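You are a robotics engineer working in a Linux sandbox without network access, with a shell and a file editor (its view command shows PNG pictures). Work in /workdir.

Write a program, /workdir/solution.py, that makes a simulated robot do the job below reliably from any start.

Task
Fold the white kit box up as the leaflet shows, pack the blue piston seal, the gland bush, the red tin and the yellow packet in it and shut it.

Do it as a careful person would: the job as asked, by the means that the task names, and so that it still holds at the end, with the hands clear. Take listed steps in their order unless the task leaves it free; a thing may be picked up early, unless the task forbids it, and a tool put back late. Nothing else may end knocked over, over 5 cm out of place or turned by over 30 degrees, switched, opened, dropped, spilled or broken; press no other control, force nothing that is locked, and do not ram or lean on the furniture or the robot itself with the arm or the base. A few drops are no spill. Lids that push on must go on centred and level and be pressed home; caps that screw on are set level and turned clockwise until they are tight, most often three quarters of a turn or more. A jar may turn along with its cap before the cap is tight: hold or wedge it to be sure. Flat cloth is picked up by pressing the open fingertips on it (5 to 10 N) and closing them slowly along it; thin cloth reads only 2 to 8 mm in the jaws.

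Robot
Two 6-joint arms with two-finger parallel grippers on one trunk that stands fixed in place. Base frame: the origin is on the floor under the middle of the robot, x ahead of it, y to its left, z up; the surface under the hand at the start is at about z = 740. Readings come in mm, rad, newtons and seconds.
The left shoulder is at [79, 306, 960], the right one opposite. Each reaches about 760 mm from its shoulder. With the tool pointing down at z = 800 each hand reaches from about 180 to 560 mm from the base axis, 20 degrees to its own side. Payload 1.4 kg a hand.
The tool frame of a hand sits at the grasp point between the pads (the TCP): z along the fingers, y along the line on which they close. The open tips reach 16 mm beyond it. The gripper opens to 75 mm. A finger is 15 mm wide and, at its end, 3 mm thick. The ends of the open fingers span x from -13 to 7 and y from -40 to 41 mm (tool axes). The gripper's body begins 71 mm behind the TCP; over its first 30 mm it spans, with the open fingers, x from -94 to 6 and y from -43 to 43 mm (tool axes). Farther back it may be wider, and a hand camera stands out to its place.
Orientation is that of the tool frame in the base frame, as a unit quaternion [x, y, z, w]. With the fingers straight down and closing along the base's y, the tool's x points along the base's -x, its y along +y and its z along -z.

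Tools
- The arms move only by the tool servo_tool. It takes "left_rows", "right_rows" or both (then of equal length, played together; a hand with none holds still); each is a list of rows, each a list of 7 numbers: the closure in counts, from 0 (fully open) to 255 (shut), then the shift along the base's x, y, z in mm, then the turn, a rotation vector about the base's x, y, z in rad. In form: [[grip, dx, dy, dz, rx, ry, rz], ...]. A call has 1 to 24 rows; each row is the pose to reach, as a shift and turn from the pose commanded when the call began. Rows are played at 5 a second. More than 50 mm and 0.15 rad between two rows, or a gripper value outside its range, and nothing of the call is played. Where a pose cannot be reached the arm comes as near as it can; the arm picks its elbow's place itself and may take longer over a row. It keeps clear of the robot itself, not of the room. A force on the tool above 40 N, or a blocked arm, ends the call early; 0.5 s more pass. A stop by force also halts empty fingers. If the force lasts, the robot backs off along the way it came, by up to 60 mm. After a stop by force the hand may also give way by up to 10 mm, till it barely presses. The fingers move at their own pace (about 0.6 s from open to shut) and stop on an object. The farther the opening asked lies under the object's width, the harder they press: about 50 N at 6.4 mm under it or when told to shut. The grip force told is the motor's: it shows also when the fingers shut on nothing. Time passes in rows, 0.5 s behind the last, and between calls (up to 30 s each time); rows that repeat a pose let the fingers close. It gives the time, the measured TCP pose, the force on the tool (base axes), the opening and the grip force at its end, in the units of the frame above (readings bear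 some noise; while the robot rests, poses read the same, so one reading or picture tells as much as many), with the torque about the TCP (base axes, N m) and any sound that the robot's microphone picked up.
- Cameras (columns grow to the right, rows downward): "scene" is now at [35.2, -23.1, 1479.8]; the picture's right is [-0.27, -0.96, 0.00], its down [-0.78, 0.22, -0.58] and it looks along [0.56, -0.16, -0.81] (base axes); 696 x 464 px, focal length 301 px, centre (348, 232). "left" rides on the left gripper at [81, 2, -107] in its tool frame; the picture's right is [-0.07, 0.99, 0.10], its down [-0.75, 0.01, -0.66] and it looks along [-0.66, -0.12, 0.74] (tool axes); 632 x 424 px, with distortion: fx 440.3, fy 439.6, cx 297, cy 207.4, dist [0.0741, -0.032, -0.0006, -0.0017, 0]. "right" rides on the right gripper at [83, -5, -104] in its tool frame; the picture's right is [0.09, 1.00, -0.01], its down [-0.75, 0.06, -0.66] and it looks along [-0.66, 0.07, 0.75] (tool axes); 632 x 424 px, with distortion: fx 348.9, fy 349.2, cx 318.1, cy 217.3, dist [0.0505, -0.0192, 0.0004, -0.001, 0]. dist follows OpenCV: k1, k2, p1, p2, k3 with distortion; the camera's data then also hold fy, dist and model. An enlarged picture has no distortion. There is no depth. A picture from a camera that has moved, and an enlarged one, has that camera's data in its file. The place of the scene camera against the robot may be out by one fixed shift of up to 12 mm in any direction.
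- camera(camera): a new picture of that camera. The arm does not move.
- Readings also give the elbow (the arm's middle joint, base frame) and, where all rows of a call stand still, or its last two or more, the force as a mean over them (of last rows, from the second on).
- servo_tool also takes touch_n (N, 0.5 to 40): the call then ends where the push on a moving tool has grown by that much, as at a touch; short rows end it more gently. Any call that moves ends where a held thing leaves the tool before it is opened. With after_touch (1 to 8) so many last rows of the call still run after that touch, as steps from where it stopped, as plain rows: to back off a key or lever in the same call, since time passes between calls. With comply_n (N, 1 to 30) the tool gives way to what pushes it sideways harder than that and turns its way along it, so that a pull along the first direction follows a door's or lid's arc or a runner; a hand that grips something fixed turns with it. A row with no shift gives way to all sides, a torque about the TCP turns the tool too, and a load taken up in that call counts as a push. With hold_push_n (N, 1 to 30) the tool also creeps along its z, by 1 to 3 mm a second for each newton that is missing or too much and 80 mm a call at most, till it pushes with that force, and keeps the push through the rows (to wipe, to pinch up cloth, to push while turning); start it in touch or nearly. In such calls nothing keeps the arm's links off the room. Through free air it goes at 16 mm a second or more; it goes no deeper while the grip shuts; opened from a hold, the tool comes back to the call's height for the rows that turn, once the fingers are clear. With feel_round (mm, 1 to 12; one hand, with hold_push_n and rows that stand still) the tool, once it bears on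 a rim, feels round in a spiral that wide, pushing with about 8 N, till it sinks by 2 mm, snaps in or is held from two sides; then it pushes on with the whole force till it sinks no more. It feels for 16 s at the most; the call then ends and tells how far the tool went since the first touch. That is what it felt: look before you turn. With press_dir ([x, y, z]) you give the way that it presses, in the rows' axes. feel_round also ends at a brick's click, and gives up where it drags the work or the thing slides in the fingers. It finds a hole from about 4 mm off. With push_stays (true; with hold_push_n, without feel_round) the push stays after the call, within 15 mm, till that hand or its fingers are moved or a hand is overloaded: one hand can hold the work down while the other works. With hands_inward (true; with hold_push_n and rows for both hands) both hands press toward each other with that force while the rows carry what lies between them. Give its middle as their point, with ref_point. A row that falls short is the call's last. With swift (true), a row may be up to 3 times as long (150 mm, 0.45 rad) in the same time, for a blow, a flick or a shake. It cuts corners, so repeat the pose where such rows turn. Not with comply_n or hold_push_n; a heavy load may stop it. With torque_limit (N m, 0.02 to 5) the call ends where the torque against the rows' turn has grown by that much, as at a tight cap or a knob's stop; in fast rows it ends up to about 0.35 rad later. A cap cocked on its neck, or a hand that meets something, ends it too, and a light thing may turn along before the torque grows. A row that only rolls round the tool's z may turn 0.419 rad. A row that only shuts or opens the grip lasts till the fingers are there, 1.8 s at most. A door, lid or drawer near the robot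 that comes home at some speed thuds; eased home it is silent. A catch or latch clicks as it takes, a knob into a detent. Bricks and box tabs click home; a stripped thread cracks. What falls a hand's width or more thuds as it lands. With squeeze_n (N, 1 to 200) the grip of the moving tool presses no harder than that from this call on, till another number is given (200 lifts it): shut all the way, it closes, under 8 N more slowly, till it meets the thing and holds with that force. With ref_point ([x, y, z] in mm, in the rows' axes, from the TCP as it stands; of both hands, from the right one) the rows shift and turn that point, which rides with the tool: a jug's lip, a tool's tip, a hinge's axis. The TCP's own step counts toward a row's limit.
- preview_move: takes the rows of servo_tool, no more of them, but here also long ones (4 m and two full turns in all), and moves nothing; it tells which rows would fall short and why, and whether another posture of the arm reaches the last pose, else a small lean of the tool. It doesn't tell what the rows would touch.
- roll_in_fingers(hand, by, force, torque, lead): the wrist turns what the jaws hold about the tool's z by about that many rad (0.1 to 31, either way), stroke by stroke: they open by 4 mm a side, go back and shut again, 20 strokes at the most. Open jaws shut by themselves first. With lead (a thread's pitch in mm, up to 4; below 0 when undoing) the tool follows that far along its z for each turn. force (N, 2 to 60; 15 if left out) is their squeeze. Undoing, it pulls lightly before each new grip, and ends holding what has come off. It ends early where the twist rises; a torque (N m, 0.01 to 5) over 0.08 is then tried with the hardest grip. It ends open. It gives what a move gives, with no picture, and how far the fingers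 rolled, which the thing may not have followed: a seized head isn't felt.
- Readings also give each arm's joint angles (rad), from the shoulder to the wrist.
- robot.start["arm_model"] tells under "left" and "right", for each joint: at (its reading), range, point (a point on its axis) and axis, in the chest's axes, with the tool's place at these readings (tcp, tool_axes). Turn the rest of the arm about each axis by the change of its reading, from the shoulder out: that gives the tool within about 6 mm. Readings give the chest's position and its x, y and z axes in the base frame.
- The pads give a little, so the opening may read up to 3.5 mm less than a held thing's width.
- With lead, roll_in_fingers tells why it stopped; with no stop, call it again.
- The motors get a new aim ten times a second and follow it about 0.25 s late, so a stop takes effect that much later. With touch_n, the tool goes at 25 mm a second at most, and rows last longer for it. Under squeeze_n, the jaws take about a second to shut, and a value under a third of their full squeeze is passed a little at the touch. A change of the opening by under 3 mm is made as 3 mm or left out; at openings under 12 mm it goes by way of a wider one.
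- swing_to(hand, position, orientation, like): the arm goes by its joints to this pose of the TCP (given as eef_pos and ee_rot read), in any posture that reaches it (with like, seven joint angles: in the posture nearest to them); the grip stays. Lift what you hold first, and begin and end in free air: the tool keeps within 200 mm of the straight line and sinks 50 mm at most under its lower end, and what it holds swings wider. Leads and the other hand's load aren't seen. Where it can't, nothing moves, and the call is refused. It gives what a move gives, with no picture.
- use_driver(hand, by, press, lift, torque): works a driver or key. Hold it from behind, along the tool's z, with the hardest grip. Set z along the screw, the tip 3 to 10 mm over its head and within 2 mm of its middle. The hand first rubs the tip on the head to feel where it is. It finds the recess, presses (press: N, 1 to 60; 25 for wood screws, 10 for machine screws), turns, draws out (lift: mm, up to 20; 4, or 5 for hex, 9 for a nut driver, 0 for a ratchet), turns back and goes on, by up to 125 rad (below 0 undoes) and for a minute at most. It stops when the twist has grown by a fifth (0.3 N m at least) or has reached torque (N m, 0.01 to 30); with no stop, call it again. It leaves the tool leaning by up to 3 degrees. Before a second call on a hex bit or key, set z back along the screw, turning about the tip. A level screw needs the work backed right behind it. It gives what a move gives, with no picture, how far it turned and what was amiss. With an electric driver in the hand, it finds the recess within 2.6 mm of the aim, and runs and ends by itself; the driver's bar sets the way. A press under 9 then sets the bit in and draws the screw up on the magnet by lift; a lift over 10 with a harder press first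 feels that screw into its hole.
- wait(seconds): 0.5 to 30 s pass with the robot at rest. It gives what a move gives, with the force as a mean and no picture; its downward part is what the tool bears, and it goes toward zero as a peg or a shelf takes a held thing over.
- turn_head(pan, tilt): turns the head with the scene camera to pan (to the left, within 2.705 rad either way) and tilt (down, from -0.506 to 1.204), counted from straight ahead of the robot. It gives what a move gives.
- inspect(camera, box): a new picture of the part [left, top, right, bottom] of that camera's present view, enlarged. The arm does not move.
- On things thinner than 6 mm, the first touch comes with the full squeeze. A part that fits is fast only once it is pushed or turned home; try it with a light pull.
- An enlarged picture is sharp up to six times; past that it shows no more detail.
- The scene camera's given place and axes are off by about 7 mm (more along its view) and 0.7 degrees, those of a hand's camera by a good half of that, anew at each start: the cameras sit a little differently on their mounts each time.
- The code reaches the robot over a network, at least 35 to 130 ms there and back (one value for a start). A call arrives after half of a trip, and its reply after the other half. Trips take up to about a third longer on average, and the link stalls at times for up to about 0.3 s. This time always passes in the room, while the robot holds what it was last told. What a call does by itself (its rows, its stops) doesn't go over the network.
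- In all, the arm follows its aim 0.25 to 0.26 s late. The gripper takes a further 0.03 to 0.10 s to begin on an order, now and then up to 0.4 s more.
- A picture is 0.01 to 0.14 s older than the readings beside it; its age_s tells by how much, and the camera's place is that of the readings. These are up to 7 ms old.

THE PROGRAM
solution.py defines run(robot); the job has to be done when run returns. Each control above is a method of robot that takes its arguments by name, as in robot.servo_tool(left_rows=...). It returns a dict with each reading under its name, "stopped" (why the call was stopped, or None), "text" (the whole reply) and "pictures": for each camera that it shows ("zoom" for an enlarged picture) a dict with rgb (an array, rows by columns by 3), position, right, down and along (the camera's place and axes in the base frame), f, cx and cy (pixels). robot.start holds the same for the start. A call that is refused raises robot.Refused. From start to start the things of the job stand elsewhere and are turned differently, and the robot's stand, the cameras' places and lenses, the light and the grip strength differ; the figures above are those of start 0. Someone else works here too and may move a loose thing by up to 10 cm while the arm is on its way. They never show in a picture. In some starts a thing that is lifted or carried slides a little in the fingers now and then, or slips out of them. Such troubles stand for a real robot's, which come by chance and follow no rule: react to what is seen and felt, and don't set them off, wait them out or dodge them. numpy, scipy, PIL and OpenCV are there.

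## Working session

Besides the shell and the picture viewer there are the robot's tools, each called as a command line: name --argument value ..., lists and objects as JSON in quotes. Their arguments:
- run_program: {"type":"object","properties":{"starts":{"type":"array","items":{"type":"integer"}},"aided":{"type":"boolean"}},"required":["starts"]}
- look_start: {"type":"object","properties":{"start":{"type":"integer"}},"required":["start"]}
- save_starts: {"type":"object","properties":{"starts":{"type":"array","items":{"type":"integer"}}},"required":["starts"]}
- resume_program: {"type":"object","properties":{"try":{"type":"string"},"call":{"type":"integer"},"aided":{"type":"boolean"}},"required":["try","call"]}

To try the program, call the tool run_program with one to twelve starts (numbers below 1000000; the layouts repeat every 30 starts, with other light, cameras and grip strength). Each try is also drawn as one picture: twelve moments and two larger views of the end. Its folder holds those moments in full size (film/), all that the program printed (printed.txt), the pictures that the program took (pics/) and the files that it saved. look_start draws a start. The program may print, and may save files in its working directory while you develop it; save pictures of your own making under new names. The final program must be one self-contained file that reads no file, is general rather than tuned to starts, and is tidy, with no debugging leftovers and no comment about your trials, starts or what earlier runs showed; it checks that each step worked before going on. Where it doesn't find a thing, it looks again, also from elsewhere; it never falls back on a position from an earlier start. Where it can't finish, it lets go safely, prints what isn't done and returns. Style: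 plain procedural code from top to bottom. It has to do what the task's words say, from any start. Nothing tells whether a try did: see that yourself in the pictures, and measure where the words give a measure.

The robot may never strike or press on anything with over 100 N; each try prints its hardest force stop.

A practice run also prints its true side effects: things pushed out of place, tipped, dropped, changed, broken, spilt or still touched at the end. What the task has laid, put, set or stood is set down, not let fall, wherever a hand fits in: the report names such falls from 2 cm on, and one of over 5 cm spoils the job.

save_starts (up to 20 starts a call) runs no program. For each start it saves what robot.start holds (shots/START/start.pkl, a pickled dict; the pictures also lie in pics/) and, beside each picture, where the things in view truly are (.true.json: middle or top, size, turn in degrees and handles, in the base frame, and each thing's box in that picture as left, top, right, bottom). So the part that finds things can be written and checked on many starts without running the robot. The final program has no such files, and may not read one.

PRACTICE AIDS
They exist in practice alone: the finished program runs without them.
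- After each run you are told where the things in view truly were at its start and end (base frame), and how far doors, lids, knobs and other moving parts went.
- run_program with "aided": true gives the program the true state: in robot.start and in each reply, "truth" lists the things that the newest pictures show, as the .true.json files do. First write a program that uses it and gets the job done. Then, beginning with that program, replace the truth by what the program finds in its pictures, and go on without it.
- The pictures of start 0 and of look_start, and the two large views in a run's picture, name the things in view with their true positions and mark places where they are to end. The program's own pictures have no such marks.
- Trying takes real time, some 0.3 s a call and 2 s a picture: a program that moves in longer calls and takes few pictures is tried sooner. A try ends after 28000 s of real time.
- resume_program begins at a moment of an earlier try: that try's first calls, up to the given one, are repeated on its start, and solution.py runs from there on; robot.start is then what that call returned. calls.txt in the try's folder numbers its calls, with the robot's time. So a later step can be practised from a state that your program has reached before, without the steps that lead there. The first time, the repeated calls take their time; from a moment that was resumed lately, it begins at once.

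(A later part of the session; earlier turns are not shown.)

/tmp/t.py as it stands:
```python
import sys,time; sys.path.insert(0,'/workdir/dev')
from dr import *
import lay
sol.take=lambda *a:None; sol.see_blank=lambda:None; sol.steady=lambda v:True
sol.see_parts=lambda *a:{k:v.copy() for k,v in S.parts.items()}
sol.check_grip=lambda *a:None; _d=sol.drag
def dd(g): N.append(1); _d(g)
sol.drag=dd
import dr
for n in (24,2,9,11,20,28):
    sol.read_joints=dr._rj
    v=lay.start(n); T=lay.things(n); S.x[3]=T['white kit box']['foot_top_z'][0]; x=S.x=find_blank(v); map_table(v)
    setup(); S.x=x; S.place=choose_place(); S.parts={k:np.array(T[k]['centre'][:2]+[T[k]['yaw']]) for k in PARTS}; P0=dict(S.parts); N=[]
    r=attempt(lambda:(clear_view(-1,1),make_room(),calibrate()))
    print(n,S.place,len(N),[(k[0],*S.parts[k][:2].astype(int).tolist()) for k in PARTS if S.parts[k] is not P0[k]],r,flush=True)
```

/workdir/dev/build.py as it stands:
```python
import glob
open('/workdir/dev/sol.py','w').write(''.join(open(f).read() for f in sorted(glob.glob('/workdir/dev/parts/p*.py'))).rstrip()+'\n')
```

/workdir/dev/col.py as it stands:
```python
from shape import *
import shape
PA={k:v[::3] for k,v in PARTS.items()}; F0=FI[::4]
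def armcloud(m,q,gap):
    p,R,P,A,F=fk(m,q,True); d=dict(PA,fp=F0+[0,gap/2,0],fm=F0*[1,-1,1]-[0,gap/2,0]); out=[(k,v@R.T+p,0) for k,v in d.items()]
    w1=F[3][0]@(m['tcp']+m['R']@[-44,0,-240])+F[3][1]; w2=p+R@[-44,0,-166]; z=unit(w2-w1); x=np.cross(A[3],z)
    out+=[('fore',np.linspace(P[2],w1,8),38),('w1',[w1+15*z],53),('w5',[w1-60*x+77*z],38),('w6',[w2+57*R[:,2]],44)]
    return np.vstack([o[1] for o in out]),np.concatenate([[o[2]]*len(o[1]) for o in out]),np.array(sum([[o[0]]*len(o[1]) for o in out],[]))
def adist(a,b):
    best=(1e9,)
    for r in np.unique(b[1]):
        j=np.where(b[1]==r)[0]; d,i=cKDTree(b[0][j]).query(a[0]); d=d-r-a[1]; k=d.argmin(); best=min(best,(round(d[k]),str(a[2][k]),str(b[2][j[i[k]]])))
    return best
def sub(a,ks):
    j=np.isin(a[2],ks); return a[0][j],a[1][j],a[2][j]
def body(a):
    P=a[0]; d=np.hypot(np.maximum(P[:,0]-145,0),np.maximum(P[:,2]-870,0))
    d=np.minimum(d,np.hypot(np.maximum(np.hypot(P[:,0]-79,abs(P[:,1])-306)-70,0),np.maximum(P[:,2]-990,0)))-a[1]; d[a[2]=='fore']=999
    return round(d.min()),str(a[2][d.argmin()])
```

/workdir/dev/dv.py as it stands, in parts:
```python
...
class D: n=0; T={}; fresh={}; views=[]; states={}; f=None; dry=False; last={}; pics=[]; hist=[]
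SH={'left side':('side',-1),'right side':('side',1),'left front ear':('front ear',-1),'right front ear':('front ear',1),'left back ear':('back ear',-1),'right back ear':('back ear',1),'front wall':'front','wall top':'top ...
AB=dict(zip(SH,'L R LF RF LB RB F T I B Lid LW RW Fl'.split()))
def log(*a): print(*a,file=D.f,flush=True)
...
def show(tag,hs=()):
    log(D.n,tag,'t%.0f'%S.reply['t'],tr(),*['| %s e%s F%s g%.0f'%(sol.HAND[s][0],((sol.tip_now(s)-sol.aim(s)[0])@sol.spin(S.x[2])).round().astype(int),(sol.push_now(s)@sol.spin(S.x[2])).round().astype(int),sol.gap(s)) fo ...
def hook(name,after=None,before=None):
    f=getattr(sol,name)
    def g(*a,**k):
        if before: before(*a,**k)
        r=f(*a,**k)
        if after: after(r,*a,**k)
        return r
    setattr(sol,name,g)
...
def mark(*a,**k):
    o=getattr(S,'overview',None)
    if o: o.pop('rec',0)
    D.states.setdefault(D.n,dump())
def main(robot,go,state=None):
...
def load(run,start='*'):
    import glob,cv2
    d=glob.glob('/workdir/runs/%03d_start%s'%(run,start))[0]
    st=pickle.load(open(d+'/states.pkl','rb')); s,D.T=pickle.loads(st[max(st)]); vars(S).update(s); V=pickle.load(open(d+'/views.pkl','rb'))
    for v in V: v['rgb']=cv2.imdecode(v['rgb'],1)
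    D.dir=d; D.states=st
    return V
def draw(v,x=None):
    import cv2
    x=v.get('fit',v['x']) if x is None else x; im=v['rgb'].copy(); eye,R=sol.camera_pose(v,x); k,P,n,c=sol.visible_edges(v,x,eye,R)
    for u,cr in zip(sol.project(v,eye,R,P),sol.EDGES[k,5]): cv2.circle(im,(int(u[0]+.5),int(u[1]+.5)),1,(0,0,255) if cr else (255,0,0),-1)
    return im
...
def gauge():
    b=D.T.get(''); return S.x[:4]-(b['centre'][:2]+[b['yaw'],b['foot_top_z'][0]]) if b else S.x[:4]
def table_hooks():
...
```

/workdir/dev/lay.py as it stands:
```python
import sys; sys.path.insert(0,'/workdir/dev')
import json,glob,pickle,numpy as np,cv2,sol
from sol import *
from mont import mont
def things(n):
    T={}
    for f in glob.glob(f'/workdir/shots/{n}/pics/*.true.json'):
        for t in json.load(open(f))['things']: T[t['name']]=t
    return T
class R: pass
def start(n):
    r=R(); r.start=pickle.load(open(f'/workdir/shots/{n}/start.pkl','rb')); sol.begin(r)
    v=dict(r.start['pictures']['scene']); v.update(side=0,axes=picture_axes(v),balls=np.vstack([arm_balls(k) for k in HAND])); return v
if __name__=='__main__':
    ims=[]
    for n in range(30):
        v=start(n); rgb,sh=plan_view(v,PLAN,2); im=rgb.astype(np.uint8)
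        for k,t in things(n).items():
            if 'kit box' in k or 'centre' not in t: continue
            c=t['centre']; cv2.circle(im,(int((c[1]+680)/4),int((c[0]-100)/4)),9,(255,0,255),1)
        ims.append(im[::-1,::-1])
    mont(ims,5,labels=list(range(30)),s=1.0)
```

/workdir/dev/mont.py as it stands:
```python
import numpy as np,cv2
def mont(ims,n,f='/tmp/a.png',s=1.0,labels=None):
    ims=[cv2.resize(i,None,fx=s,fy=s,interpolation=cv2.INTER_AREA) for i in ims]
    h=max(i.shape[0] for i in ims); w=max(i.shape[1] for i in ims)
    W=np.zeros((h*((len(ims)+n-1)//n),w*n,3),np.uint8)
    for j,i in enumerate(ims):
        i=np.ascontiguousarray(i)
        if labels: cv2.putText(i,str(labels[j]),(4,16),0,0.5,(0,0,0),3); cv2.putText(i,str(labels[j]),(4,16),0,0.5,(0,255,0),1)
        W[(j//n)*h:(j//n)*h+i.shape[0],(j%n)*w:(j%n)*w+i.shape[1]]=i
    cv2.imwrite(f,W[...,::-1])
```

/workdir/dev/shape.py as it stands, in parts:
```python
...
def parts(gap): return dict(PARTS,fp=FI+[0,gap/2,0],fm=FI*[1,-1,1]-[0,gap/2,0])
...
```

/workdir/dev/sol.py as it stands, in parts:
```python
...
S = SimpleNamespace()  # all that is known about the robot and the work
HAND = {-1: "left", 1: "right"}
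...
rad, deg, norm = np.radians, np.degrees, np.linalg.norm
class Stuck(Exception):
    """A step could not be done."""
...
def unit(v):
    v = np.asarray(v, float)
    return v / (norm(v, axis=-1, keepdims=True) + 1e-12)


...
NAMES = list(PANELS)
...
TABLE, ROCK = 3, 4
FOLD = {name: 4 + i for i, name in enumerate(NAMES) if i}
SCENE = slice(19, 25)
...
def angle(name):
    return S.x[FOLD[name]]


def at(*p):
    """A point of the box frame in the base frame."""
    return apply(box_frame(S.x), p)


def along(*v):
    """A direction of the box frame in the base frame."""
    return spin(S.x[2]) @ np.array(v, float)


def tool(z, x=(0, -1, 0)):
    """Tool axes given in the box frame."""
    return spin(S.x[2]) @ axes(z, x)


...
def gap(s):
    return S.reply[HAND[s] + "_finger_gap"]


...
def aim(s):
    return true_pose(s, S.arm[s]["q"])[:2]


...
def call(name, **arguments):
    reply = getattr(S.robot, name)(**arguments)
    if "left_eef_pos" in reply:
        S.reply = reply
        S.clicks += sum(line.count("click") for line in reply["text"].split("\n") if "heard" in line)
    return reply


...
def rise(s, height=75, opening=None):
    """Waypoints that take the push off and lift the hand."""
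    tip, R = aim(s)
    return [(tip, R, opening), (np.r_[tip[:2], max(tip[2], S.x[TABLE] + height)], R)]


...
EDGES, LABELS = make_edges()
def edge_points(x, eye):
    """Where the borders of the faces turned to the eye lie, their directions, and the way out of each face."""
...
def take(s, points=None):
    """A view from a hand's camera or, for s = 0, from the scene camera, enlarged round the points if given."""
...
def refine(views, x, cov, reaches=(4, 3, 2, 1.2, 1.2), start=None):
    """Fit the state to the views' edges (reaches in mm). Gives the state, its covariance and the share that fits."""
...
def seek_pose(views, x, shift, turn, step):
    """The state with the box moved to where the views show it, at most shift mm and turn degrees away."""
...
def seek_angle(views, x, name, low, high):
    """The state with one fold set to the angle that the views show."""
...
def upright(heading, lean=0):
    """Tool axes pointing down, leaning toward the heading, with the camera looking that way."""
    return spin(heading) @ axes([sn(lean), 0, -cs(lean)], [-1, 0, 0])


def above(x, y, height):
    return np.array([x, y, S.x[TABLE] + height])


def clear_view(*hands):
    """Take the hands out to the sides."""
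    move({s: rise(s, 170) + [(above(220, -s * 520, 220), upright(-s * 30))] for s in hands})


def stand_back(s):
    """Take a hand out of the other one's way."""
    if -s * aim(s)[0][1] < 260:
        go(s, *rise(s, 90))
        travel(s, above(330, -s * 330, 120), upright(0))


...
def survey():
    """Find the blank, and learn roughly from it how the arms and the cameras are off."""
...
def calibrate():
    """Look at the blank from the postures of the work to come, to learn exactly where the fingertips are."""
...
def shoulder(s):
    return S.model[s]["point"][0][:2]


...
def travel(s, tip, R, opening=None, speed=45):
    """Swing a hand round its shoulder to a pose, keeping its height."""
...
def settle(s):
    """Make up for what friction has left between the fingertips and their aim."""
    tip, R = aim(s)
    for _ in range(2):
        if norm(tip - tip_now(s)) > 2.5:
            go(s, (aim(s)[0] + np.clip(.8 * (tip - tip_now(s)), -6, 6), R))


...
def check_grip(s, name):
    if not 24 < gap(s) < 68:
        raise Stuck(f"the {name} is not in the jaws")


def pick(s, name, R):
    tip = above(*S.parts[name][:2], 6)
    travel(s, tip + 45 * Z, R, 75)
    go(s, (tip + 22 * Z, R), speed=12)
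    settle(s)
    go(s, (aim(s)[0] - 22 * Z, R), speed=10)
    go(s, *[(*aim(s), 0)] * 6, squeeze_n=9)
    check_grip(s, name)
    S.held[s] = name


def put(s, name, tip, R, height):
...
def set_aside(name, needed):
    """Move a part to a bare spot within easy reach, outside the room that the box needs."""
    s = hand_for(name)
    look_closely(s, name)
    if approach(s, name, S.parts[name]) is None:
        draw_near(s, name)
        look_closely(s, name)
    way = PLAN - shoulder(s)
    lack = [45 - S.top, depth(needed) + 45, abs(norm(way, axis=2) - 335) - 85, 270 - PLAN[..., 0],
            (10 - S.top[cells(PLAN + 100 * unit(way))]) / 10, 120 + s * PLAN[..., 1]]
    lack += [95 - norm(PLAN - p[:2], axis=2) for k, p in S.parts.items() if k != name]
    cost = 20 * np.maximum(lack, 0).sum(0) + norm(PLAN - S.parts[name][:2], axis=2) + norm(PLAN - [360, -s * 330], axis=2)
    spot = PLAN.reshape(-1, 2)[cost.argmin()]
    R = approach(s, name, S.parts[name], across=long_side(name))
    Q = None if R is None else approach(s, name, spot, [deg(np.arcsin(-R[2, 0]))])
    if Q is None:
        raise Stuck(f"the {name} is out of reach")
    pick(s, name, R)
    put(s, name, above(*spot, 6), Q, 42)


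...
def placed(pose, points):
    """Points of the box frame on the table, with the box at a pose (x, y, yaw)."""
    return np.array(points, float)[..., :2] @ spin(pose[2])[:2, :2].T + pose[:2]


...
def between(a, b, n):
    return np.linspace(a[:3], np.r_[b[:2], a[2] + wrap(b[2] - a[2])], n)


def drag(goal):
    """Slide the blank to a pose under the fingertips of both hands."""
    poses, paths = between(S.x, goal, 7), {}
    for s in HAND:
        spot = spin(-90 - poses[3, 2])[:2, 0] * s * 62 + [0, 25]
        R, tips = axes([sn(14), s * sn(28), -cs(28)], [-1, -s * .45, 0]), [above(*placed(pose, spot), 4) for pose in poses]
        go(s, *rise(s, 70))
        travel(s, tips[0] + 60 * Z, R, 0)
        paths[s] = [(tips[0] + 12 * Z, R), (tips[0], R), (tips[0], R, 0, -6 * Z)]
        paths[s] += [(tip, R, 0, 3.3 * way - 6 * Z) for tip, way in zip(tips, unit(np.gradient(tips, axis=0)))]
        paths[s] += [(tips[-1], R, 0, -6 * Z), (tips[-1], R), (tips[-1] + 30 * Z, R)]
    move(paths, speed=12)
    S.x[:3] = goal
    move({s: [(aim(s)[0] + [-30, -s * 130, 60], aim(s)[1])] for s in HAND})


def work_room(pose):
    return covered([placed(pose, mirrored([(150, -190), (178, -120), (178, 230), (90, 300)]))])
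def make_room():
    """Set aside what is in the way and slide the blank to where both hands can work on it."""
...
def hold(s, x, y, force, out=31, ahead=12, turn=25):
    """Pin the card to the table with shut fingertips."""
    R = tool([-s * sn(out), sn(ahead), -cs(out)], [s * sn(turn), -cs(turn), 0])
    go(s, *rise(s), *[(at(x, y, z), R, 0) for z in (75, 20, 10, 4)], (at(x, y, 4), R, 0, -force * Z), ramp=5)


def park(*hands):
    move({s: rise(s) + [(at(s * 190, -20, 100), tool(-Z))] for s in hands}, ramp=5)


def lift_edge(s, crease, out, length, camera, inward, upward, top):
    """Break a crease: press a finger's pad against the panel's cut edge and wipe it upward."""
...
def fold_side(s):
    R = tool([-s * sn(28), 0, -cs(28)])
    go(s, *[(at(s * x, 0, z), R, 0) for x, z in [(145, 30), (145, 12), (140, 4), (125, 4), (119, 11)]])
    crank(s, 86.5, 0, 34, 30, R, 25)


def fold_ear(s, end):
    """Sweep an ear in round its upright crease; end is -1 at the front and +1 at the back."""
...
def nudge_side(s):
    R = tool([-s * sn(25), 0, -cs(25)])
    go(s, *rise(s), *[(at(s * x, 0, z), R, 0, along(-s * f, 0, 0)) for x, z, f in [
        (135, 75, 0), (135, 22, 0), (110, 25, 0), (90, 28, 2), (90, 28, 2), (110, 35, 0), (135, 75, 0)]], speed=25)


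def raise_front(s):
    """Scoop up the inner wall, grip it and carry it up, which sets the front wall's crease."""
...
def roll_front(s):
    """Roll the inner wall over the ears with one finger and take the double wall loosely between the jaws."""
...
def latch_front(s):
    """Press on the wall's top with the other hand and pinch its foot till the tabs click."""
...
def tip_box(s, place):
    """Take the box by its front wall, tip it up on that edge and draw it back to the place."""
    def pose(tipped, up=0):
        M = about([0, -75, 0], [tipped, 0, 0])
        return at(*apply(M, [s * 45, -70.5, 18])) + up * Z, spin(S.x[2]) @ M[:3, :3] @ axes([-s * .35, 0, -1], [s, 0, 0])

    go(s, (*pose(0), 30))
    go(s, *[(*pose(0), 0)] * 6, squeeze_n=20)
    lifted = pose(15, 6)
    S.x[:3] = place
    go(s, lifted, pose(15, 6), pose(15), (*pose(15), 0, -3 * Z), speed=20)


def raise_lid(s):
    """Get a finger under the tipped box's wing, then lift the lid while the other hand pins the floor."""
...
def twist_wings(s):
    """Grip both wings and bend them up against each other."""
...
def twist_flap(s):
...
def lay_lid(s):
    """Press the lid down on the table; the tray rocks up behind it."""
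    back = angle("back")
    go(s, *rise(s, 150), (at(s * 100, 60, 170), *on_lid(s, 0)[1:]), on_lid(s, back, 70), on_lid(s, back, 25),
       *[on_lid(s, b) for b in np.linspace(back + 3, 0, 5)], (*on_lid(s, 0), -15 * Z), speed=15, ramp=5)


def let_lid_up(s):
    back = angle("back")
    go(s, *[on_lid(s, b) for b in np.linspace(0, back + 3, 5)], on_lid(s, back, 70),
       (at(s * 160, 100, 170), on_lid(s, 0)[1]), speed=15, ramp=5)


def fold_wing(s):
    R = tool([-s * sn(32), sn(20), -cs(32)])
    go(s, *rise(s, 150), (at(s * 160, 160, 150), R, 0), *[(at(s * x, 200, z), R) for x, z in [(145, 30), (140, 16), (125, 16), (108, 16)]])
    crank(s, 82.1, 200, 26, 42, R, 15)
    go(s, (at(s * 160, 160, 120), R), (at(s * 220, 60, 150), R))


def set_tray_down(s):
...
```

```bash
cd /workdir && cat > dev/ed.py <<'E'
import glob,re
def files(): return sorted(glob.glob('/workdir/dev/parts/p*.py'))
def sub(a,b):
    hit=[f for f in files() if a in open(f).read()]
    assert len(hit)==1 and open(hit[0]).read().count(a)==1,('not unique',a,hit)
    s=open(hit[0]).read(); open(hit[0],'w').write(s.replace(a,b)); build()
def put(text,after=None):
    """replace the def of the same name (or the def named in after with itself + text); text '' with after deletes"""
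    text=text.strip('\n'); name=after or re.match(r'def (\w+)',text).group(1)
    for f in files():
        s=open(f).read(); m=re.search(r'^def %s\(.*?(?=\n\n\n|\n*\Z)'%name,s,re.S|re.M)
        if m:
            new=s[:m.start()-3]+s[m.end():] if not text else s[:m.end()]+'\n\n\n'+text+s[m.end():] if after else s[:m.start()]+text+s[m.end():]
            open(f,'w').write(new); return build()
    raise KeyError(name)
def build(): exec(open('/workdir/dev/build.py').read())
if __name__=='__main__':
    import sys; s=open('/workdir/dev/sol.py').read()
    for n in sys.argv[1:]: print(re.search(r'^def %s\(.*?(?=\n\n\n|\n*\Z)'%n,s,re.S|re.M).group(0))
E
cat > dev/parts/p8.py <<'E'


# ---------------------------------------------------------------- the steps of the leaflet


def let_go():
    """Set down what is held, open the jaws and lift both hands."""
    for s in HAND:
        try:
            tip, R = aim(s)
            if S.held.pop(s, None) and gap(s) > 20:
                tip = above(*tip[:2], 8)
                go(s, (tip, R), speed=12)
            go(s, *[(tip, R, min(75, gap(s) + 14))] * 3, (np.r_[tip[:2], max(tip[2], S.x[TABLE] + 90)], R),
               speed=15, ramp=6, squeeze_n=200)
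            p, Q = S.arm[s]["command"]
            call("swing_to", hand=HAND[s], position=p.tolist(), orientation=Rotation.from_matrix(Q).as_quat().tolist())
        except (Stuck, S.robot.Refused) as trouble:
            print("while letting go:", trouble)


def repeat(step, *arguments, until, tries=4):
    """Do a step till the pictures show that it has worked."""
    for _ in range(tries):
        if until():
            return
        try:
            step(*arguments)
        except (Stuck, S.robot.Refused) as trouble:
            print(trouble)
            let_go()
    if not until():
        raise Stuck(f"cannot {step.__name__.replace('_', ' ')}")


def pin(s, x, y, force, **lean):
    """Hold the floor down, and see that the box has not been moved meanwhile."""
    for _ in range(3):
        if S.arm[s]["push"].any() and norm(aim(s)[0] - at(x, y, 4)) < 8:
            return
        if -s * (aim(-s)[0] - at(0, 0, 0)) @ along(1, 0, 0) < 100:
            park(-s)
        hold(s, x, y, force, **lean)
        look()


def put_side_up(s):
    pin(-s, -s * 15, 0, 28)
    if angle(("side", s)) < 11:
        lift_edge(s, (s * 86.5, 0, 0), (s, 0, 0), 44.5, (0, -1, 0), 15, 6.5, 40)
        look((("side", s), -2, 45), hands=[s])
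    else:
        fold_side(s)
        park(s)
        look((("side", s), 10, 130), (("front ear", s), -70, 30), (("back ear", s), -70, 30), hands=[s])


def turn_ears_in(s):
    pin(-s, -s * 33, -15, 16, turn=0)
    for end, name in [(-1, "front ear"), (1, "back ear")]:
        if angle((name, s)) < 74:
            fold_ear(s, end)
    nudge_side(s)
    look((("side", s), 55, 115), (("front ear", s), 0, 150), (("back ear", s), 0, 150), hands=[s])


FRONT = ("front", "top", "inner")


def put_front_up(s):
    pin(-s, -s * 4, 28, 25, ahead=3)
    if sum(map(angle, FRONT)) < 12:
        lift_edge(s, (s * 48, -74, 0), (0, -1, 0), 96, (s, 0, 0), 13, 3.5, 28)
        look(("top", -2, 45), hands=[s])
    else:
        raise_front(s)
        look(("front", 0, 80), ("top", 0, 50), hands=[s])


def lock_front(s):
    pin(-s, -s * 4, 28, 25, ahead=3)
    roll_front(s)
    latch_front(s)
    go(s, *rise(s, 80), (at(s * 110, -70, 80), aim(s)[1]), speed=20)
    look(("front", 60, 120), ("top", 50, 120), ("inner", 60, 120), hands=[s])


def put_lid_up(s):
    tip_box(-s, S.place * [0, .5, 0] + [345, 0, -90])
    raise_lid(s)
    twist_wings(s)
    look(("back", 10, 70), (("wing", -1), 0, 90), (("wing", 1), 0, 90))


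def bend_flap(s):
    pin(-s, -s * 32, -15, 20, out=30, ahead=5, turn=70)
    twist_flap(s)
    go(s, (aim(s)[0] + along(s * 120, -30, 0), aim(s)[1]), (at(s * 200, 60, 170), tool([-s * .5, 0, -1])))
    look(("back", 10, 70), ("flap", 0, 120))


def stand_wing_up(s):
    park(s)
    lay_lid(-s)
    S.x[ROCK] = angle("back")
    look()
    fold_wing(s)
    look((("wing", s), 20, 150))
    let_lid_up(-s)


def fold_box():
    for s in HAND:
        repeat(put_side_up, s, until=lambda: angle(("side", s)) > 74, tries=7)
    for s in (1, -1):
        repeat(turn_ears_in, s, until=lambda: min(angle(("front ear", s)), angle(("back ear", s))) > 74)
    repeat(put_front_up, -1, until=lambda: angle("front") > 28, tries=7)
    repeat(lock_front, -1, until=lambda: sum(map(angle, FRONT)) > 255, tries=1)
    repeat(put_lid_up, 1, until=lambda: min(angle(("wing", s)) for s in HAND) > 25, tries=1)
    repeat(bend_flap, 1, until=lambda: angle("flap") > 50)
    for s in HAND:
        repeat(stand_wing_up, s, until=lambda: angle(("wing", s)) > 80)
    park(-1)
    set_tray_down(1)
    S.x[ROCK] = 0
    park(1)
    look()
E
cd dev && python3 - <<'E'
from ed import *
sub("for i, name in enumerate(NAMES) if i}","for i, name in enumerate(NAMES)}")
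put('''
def drag(goal):
    """Slide the blank to a pose under the open fingertips of the nearer hand."""
    poses = between(S.x, goal, 7)
    tips = np.array([above(*placed(pose, (0, 40)), 4) for pose in poses])
    s = -1 if tips[3, 1] > 0 else 1
    bearing = deg(np.arctan2(*(tips[3, :2] - shoulder(s))[::-1]))
    path = [(tip, upright(bearing + pose[2] - poses[3, 2], 18), 70, 4.5 * unit([*way, 1])[:3] - 8 * Z)
            for tip, pose, way in zip(tips, poses, np.gradient(tips, axis=0) / (1 + abs(poses[1, 2] - poses[0, 2])))]
    (first, R), (last, Q) = path[0][:2], path[-1][:2]
    stand_back(-s)
    go(s, *rise(s, 70))
    travel(s, first + 60 * Z, R, 70)
    go(s, (first + 12 * Z, R), (first, R), (first, R, 70, -8 * Z), *path, path[-1], (last, Q, 70, -8 * Z), (last, Q), speed=12)
    S.x[:3] = goal
    stand_back(s)
''')
put('''
def pick(s, name, R):
    tip = above(*S.parts[name][:2], 8)
    travel(s, tip + 45 * Z, R, 75)
    go(s, (tip + 20 * Z, R), speed=12)
    settle(s)
    go(s, (aim(s)[0] - 20 * Z, R), speed=10)
    go(s, *[(aim(s)[0] + z * Z, R, 0) for z in (0, 0, 0, 0, 0, 0, 2, 4, 5, 6)], squeeze_n=9)
    check_grip(s, name)
    S.held[s] = name
''')
sub("put(s, name, above(*spot, 6), Q, 42)","put(s, name, above(*spot, 8), Q, 42)")
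sub("    go(s, (*pose(0), 30))\n","    go(s, (*pose(0, 55), 30), pose(0), speed=20)\n")
put('''
def look(*changed, hands=()):
    """See how the box lies now. For each fold that may have moved much, changed holds (name, lowest, highest)."""
    spread = np.r_[6, 6, 3, 0, 4 * (S.x[ROCK] > 0), np.full(14, 6), np.zeros(len(S.x) - SCENE.start)]
    for shift, turn, step in [(12, 4, 4), (128, 32, 8), (128, 32, 8)]:
        x = S.x.copy()
        for name, low, high in changed:
            x[FOLD[name]] = (low + high) / 2
        P = edge_points(x, S.overview["position"])[0][(EDGES[:, 2] < 150) | (x[FOLD["back"]] > 10)]
        views = [take(0, np.vstack([P + d * (shift + 15) for d in np.vstack([np.eye(3), -np.eye(3)])]))]
        views += [take(s) for s in hands]
        x = seek_pose(views, x, shift, turn, step)
        for fold in changed + changed[:-1]:
            x = seek_angle(views, x, *fold)
        spread[5:SCENE.start] = np.where(abs(x[5:SCENE.start]) > 5, 6, 1)
        x, _, share = refine(views, x, np.diag(spread ** 2), (3, 2, 1.5, 1.2))
        if share > .5:
            S.x = x
            return
        if shift > 12:
            let_go()
            clear_view(-1, 1)
    raise Stuck("the box is not to be seen")
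''',after='calibrate')
E
cat >> dv.py <<'E'
def look_after(r,*ch,**k):
    out=[]; bad=False; names=[c[0] for c in ch]
    for t,nm in SH.items():
        e=sol.angle(nm)
        if t in D.T and D.n-D.fresh.get(t,0)<3:
            v=D.T[t]['now']
            if nm in names or abs(e-v)>6: out.append('%s%d/%d'%(AB[t],round(e),round(v)))
            if D.fix and abs(e-v)>12: S.x[sol.FOLD[nm]]=v; out[-1]+='!'
        elif nm in names: out.append('%s%d/?'%(AB[t],round(e)))
    log(D.n,'look t%.0f %.2f'%(S.reply['t'],D.share),gauge()[:3],*out,*(['rock%d/%d'%(S.x[4],D.T['']['tilt'])] if S.x[4] or D.T.get('',{}).get('tilt') else [])); mark()
D.fix=False
def fold_hooks():
    hook('look',look_after); sol.print=lambda *a:log('PRINT',*a)
    for n in ('roll_front','tip_box','raise_lid','twist_wings','twist_flap','shut_lid'): hook(n,lambda r,s,*a,n=n:show(n,[s]))
E
cd .. && python3 /tmp/t.py 2>&1 | tr -d "'"; cat > solution.py <<'E'
import sys; sys.path.insert(0,'/workdir/dev')
import sol,dv
from dv import *
def run(robot): main(robot,go)
def go():
    table_hooks(); fold_hooks(); D.fix=True
    sol.survey(); mark(); sol.make_room(); sol.calibrate(); sol.fold_box()
E
```

```text
24 [452.  20. -93.] 1 [(y, 372, 328), (r, 476, -332), (g, 408, -264)] 
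2 [440. -20. -87.] 1 [] 
9 [420.  20. -90.] 1 [(r, 272, -132)] 
11 [ 430. -100.  -90.] 1 [(r, 432, -328)] 
20 [ 440. -100.  -96.] 1 [(y, 460, -328), (g, 364, -328)] 
28 [452. -10. -90.] 1 [(r, 376, -264), (g, 332, 216)] 
```

run_program --starts '[24,5]' --aided true

```text
start 24: the program ran to its end; ended at 55 s after 39 calls; force stops 0; side effects: sk box lid is still touched; picture: runs/063_start24/film.png
truly, at the start (base frame, mm): white kit box middle [436.0, 140.0, 737.0], turned -72.0 degrees; blue piston seal middle [426.0, 407.0, 745.0], turned -107.0 degrees; white kit box inside top [438.0, 141.0, 739.0], turned -72.0 degrees; gland bush middle [540.0, -82.0, 745.0], turned 10.0 degrees; red tin middle [683.0, -3.0, 745.0], turned 155.0 degrees; yellow packet middle [521.0, 332.0, 745.0], turned 76.0 degrees; white kit box left front ear middle [309.0, 214.0, 737.0], turned to -0.0 degrees (shut 90.0, open 0.0); white kit box left side middle [403.0, 244.0, 737.0], turned to 0.0 degrees (shut 90.0, open 0.0); white kit box front wall middle [344.0, 111.0, 737.0], turned to -0.0 degrees (shut 90.0, open 0.0); white kit box wall top middle [319.0, 103.0, 737.0], turned to -0.0 degrees (shut 90.0, open 0.0); white kit box inner wall middle [295.0, 95.0, 737.0], turned to 0.0 degrees (shut 90.0, open 0.0); white kit box left back ear middle [495.0, 273.0, 737.0], turned to 0.0 degrees (shut 90.0, open 0.0); white kit box back wall middle [529.0, 170.0, 737.0], turned to -0.0 degrees (shut 90.0, open 0.0); white kit box right front ear middle [375.0, 6.0, 737.0], turned to -0.0 degrees (shut 90.0, open 0.0); white kit box right side middle [469.0, 36.0, 737.0], turned to 0.0 degrees (shut 90.0, open 0.0); white kit box left lid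 wing middle [589.0, 292.0, 737.0], turned to 0.0 degrees (shut 90.0, open 0.0)
truly, at the end (base frame, mm): white kit box middle [429.0, 147.0, 738.0], turned -71.0 degrees; blue piston seal middle [426.0, 407.0, 745.0], turned -107.0 degrees; white kit box inside top [431.0, 148.0, 739.0], turned -71.0 degrees; gland bush middle [423.0, -244.0, 745.0], turned -5.0 degrees; red tin middle [683.0, -3.0, 745.0], turned 155.0 degrees; yellow packet middle [521.0, 332.0, 745.0], turned 76.0 degrees; white kit box right side middle [464.0, 44.0, 738.0], turned to 0.0 degrees (shut 90.0, open 0.0); white kit box right back ear middle [555.0, 75.0, 738.0], turned to 0.0 degrees (shut 90.0, open 0.0); white kit box right front ear middle [370.0, 13.0, 738.0], turned to 0.0 degrees (shut 90.0, open 0.0); white kit box back wall middle [521.0, 178.0, 737.0], turned to -0.0 degrees (shut 90.0, open 0.0); white kit box front wall middle [338.0, 117.0, 738.0], turned to 0.0 degrees (shut 90.0, open 0.0); white kit box right lid wing middle [642.0, 114.0, 738.0], turned to 0.0 degrees (shut 90.0, open 0.0); white kit box wall top middle [313.0, 108.0, 738.0], turned to 0.0 degrees (shut 90.0, open 0.0); white kit box inner wall middle [289.0, 100.0, 738.0], turned to 0.0 degrees (shut 90.0, open 0.0); white kit box lid middle [608.0, 207.0, 737.0], turned to 0.0 degrees (shut 90.0, open 0.0); white kit box left side middle [395.0, 251.0, 738.0], turned to 0.0 degrees (shut 90.0, open 0.0)
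truly, parts that move: white kit box left front ear turns from 90 (shut) to 0 (open) degrees: -0 at the start, -0 to -0 on the way, -0 at the end; white kit box left side turns from 90 (shut) to 0 (open) degrees: 0 at the start, 0 to 0 on the way, 0 at the end; white kit box front wall turns from 90 (shut) to 0 (open) degrees: -0 at the start, -0 to -0 on the way, 0 at the end; white kit box wall top turns from 90 (shut) to 0 (open) degrees: -0 at the start, -0 to -0 on the way, 0 at the end; white kit box inner wall turns from 90 (shut) to 0 (open) degrees: 0 at the start, 0 to 0 on the way, 0 at the end; white kit box left back ear turns from 90 (shut) to 0 (open) degrees: 0 at the start, 0 to 0 on the way, 0 at the end; white kit box back wall turns from 90 (shut) to 0 (open) degrees: -0 at the start, -0 to -0 on the way, -0 at the end; white kit box right front ear turns from 90 (shut) to 0 (open) degrees: -0 at the start, -0 to -0 on the way, 0 at the end

start 5: the program ran to its end; ended at 550 s after 302 calls; force stops 0; side effects: none; picture: runs/063_start5/film.png
truly, at the start (base frame, mm): white kit box middle [364.0, -9.0, 742.0], turned -87.0 degrees; blue piston seal middle [398.0, -228.0, 748.0], turned -38.0 degrees; white kit box inside top [365.0, -9.0, 743.0], turned -87.0 degrees; gland bush middle [378.0, 236.0, 749.0], turned 70.0 degrees; red tin middle [339.0, -319.0, 749.0], turned -112.0 degrees; yellow packet middle [260.0, 240.0, 750.0], turned 56.0 degrees; white kit box left side middle [359.0, 100.0, 742.0], turned to 0.0 degrees (shut 90.0, open 0.0); white kit box right side middle [369.0, -118.0, 742.0], turned to 0.0 degrees (shut 90.0, open 0.0); white kit box right front ear middle [270.0, -122.0, 742.0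], turned to -0.0 degrees (shut 90.0, open 0.0); white kit box left back ear middle [455.0, 104.0, 742.0], turned to 0.0 degrees (shut 90.0, open 0.0); white kit box left front ear middle [260.0, 96.0, 742.0], turned to -0.0 degrees (shut 90.0, open 0.0); white kit box right back ear middle [465.0, -113.0, 742.0], turned to 0.0 degrees (shut 90.0, open 0.0); white kit box front wall middle [267.0, -13.0, 742.0], turned to -0.0 degrees (shut 90.0, open 0.0); white kit box back wall middle [460.0, -4.0, 742.0], turned to -0.0 degrees (shut 90.0, open 0.0); white kit box left lid wing middle [550.0, 99.0, 742.0], turned to 0.0 degrees (shut 90.0, open 0.0); white kit box wall top middle [241.0, -14.0, 742.0], turned to -0.0 degrees (shut 90.0, open 0.0)
truly, at the end (base frame, mm): white kit box middle [327.0, -9.0, 742.0], turned -81.0 degrees; blue piston seal middle [409.0, -244.0, 748.0], turned -34.0 degrees; white kit box inside top [329.0, -9.0, 743.0], turned -81.0 degrees; red tin middle [339.0, -319.0, 749.0], turned -112.0 degrees; yellow packet middle [260.0, 240.0, 750.0], turned 56.0 degrees; white kit box left side middle [314.0, 77.0, 764.0], turned to 89.5 degrees (shut 90.0, open 0.0); white kit box right side middle [340.0, -95.0, 764.0], turned to 88.9 degrees (shut 90.0, open 0.0); white kit box left front ear middle [248.0, 38.0, 765.0], turned to 89.6 degrees (shut 90.0, open 0.0); white kit box right front ear middle [266.0, -77.0, 765.0], turned to 89.6 degrees (shut 90.0, open 0.0); white kit box right back ear middle [407.0, -59.0, 765.0], turned to 88.7 degrees (shut 90.0, open 0.0); white kit box left back ear middle [389.0, 63.0, 764.0], turned to 88.5 degrees (shut 90.0, open 0.0); white kit box wall top middle [257.0, -20.0, 787.0], turned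 to 82.9 degrees (shut 90.0, open 0.0); white kit box inner wall middle [261.0, -19.0, 765.0], turned to 96.1 degrees (shut 90.0, open 0.0); white kit box front wall middle [254.0, -20.0, 764.0], turned to 89.4 degrees (shut 90.0, open 0.0); white kit box right lid wing middle [500.0, -65.0, 821.0], turned to 92.9 degrees (shut 90.0, open 0.0); white kit box left lid wing middle [475.0, 96.0, 821.0], turned to 93.6 degrees (shut 90.0, open 0.0)
truly, parts that move: white kit box left side turns from 90 (shut) to 0 (open) degrees: 0 at the start, 0 to 160.9 on the way, 89.5 at the end; white kit box right side turns from 90 (shut) to 0 (open) degrees: 0 at the start, 0 to 160.6 on the way, 88.9 at the end; white kit box right front ear turns from 90 (shut) to 0 (open) degrees: -0 at the start, -74 to 172 on the way, 89.6 at the end; white kit box left back ear turns from 90 (shut) to 0 (open) degrees: 0 at the start, -78.1 to 172 on the way, 88.5 at the end; white kit box left front ear turns from 90 (shut) to 0 (open) degrees: -0 at the start, -78.1 to 172 on the way, 89.6 at the end; white kit box right back ear turns from 90 (shut) to 0 (open) degrees: 0 at the start, -74 to 172 on the way, 88.7 at the end; white kit box front wall turns from 90 (shut) to 0 (open) degrees: -0 at the start, -0 to 90.6 on the way, 89.4 at the end; white kit box back wall turns from 90 (shut) to 0 (open) degrees: -0 at the start, -0.8 to 84.9 on the way, 33.7 at the end
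```

```bash
cd /workdir && tail -n 70 runs/063_*/log.txt | cut -c1-200
```

```text
==> runs/063_start24/log.txt <==
4 blank 0.95 [449.9 139.5 -71.7]
5 place [452.  30. -90.] [('y', [14.0, 2.0], 1.9), ('b', [13.0, -0.0], 1.5), ('r', [20.0, 4.0], 1.7), ('g', [15.0, 5.0], 1.5)]
20 close g [-12.   -7.2] [26.57, 30.04, 0.98, 0.8, 39.13, 0.78, 1.92]
24 pick t31 [436, 140, -72, 0]  | r e[ 0 -4 -1] F[0 1 0] g39
31 put [ 424.  -244.  -171.3] [ 423. -244.   -5.]
36 close r [-4.7 -5.1] [63.43, 10.21, 1.46, 0.08, 43.6, 0.8, 2.02]
NOTE 38 the left forearm leant on something, up to 8 N
NOTE 39 the left forearm leant on something, up to 11 N
STUCK the left hand cannot reach [491.  41. 791.] ['make_room', 'set_aside', 'draw_near', 'go', 'move', 'plan']
39 end real65 t55 [429, 147, -71, 0] 

==> runs/063_start5/log.txt <==
4 blank 0.94 [356.2 -15.9 -87.5]
5 place [430.   0. -90.] [('y', [-6.0, -7.0], 2.3), ('b', [-7.0, -6.0], 0.9), ('r', [-4.0, -6.0], 0.9), ('g', [-13.0, -9.0], 2.1)]
22 drag [430.   0. -90.]
24 blank 0.94 [426.6   5.8 -89.3]
24 make_room t31 [-1.4 -4.2 -0.3  7. ]
44 calibrate t53 [ 0.3 -2.6 -0.3  1.9]
46 look t58 0.94 [ 0.1 -2.6 -0.3]
51 look t66 0.96 [ 0.3 -2.8 -0.3] L5/5
56 look t75 0.86 [ 0.5 -3.  -0.3] L46/46
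74 look t94 0.84 [-0.5 -3.  -0.3] L89/89 LF2/-38! LB-38/-38
77 look t104 0.92 [-0.5 -2.6 -0.3]
82 look t113 0.88 [-0.3 -2.6 -0.3] R42/42
98 look t132 0.77 [ 0.  -2.5 -0.3] R86/86 RF-37/-37 RB-33/-37
100 look t138 0.85 [-0.2 -2.8 -0.3]
111 look t165 0.80 [ 0.3 -2.2 -0.3] R87/86 RF92/90 RB89/89
114 look t172 0.80 [-0.1 -2.4 -0.3]
125 look t200 0.61 [ 0.5 -2.9 -0.3] L95/90 LF95/90 LB86/89
127 look t206 0.67 [ 0.5 -2.9 -0.3]
133 look t217 0.66 [ 0.9 -3.2  0.6] T23/21
STOP 134 stopped in row 10 (left hand): the held thing left the tool; the commanded pose is now the measured one
140 look t230 0.50 [ 2.6 -2.4  0.5] F42/41 T23/24
STOP 153 stopped in row 2 (left hand): the held thing left the tool; the commanded pose is now the measured one
155 roll_front t252 [430, 10, -90, 0] L90 R88 LF90 RF90 LB89 RB89 F90 T71 I109 | l e[-3 -2 -3] F[ 0  0 -3] g9
NOTE 157 heard: click, click
163 look t266 0.66 [ 0.2 -3.2  0. ] F89/89 T98/84! I91/95
166 tip_box t275 [334, 7, -90, 13] T84 I97 | l e[-6 -8 -2] F[ 1  2 -6] g9
171 raise_lid t289 [338, 8, -89, 0] B83 RW7 | r e[ 8  1 -9] F[-2 -2  1] g20
180 twist_wings t316 [327, -10, -82, 0] B32 LW52 RW61 | r e[ 6 -1 -7] F[ 0 -1  2] g25
182 look t316 0.74 [ 1.  -3.2  0.6] B30/32 LW90/52! RW63/61
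184 look t322 0.87 [ 0.8 -2.6  0.5] L96/90
189 twist_flap t339 [327, -10, -82, 0] B36 Lid4 Fl63 | r e[ 4 -2 -5] F[-1  0  1] g25
192 look t344 0.83 [ 0.4 -2.9  0.4] L96/90 B36/36 Fl64/?
PRINT the box is not to be seen
PRINT the box is not to be seen
PRINT the box is not to be seen
260 look t476 0.55 [-18.2  -6.   -0.3] L97/90 B38/32 rock35/32
276 look t497 0.57 [-17.7  -6.   -0.1] L97/90 LW92/94 Fl57/63 rock35/32
282 look t514 0.55 [-15.1  -4.9  -0.1] L98/90 rock34/32
295 look t531 0.60 [-14.4  -4.8  -0.2] L98/90 RW94/93 rock33/32
302 look t550 0.77 [ 1.2 -2.6 -0.3] L96/90 F100/89
302 end real801 t550 [327, -9, -81, 0] B34 Lid0 LW94 RW93
```

```bash
cd /workdir
cat > dev/vv.py <<'E'
import sys; sys.path.insert(0,'/workdir/dev')
import dv,cv2
from mont import mont
a=sys.argv[1:]; V=dv.load(int(a[0]),a[1]); ns=a[2].split(',')
P=[(n,v) for n in ns for v in V if v['n']==int(n.rstrip('r'))]
mont([v['rgb'] if n[-1]=='r' else dv.draw(v) for n,v in P],int(a[3]) if len(a)>3 else 3,s=float(a[4]) if len(a)>4 else .8,labels=['%s %.2f'%(n,v.get('share',0)) for n,v in P])
E
python3 dev/vv.py 63 5 73,162,163,182,260,302 3 .85
```

```text
(no output)
```

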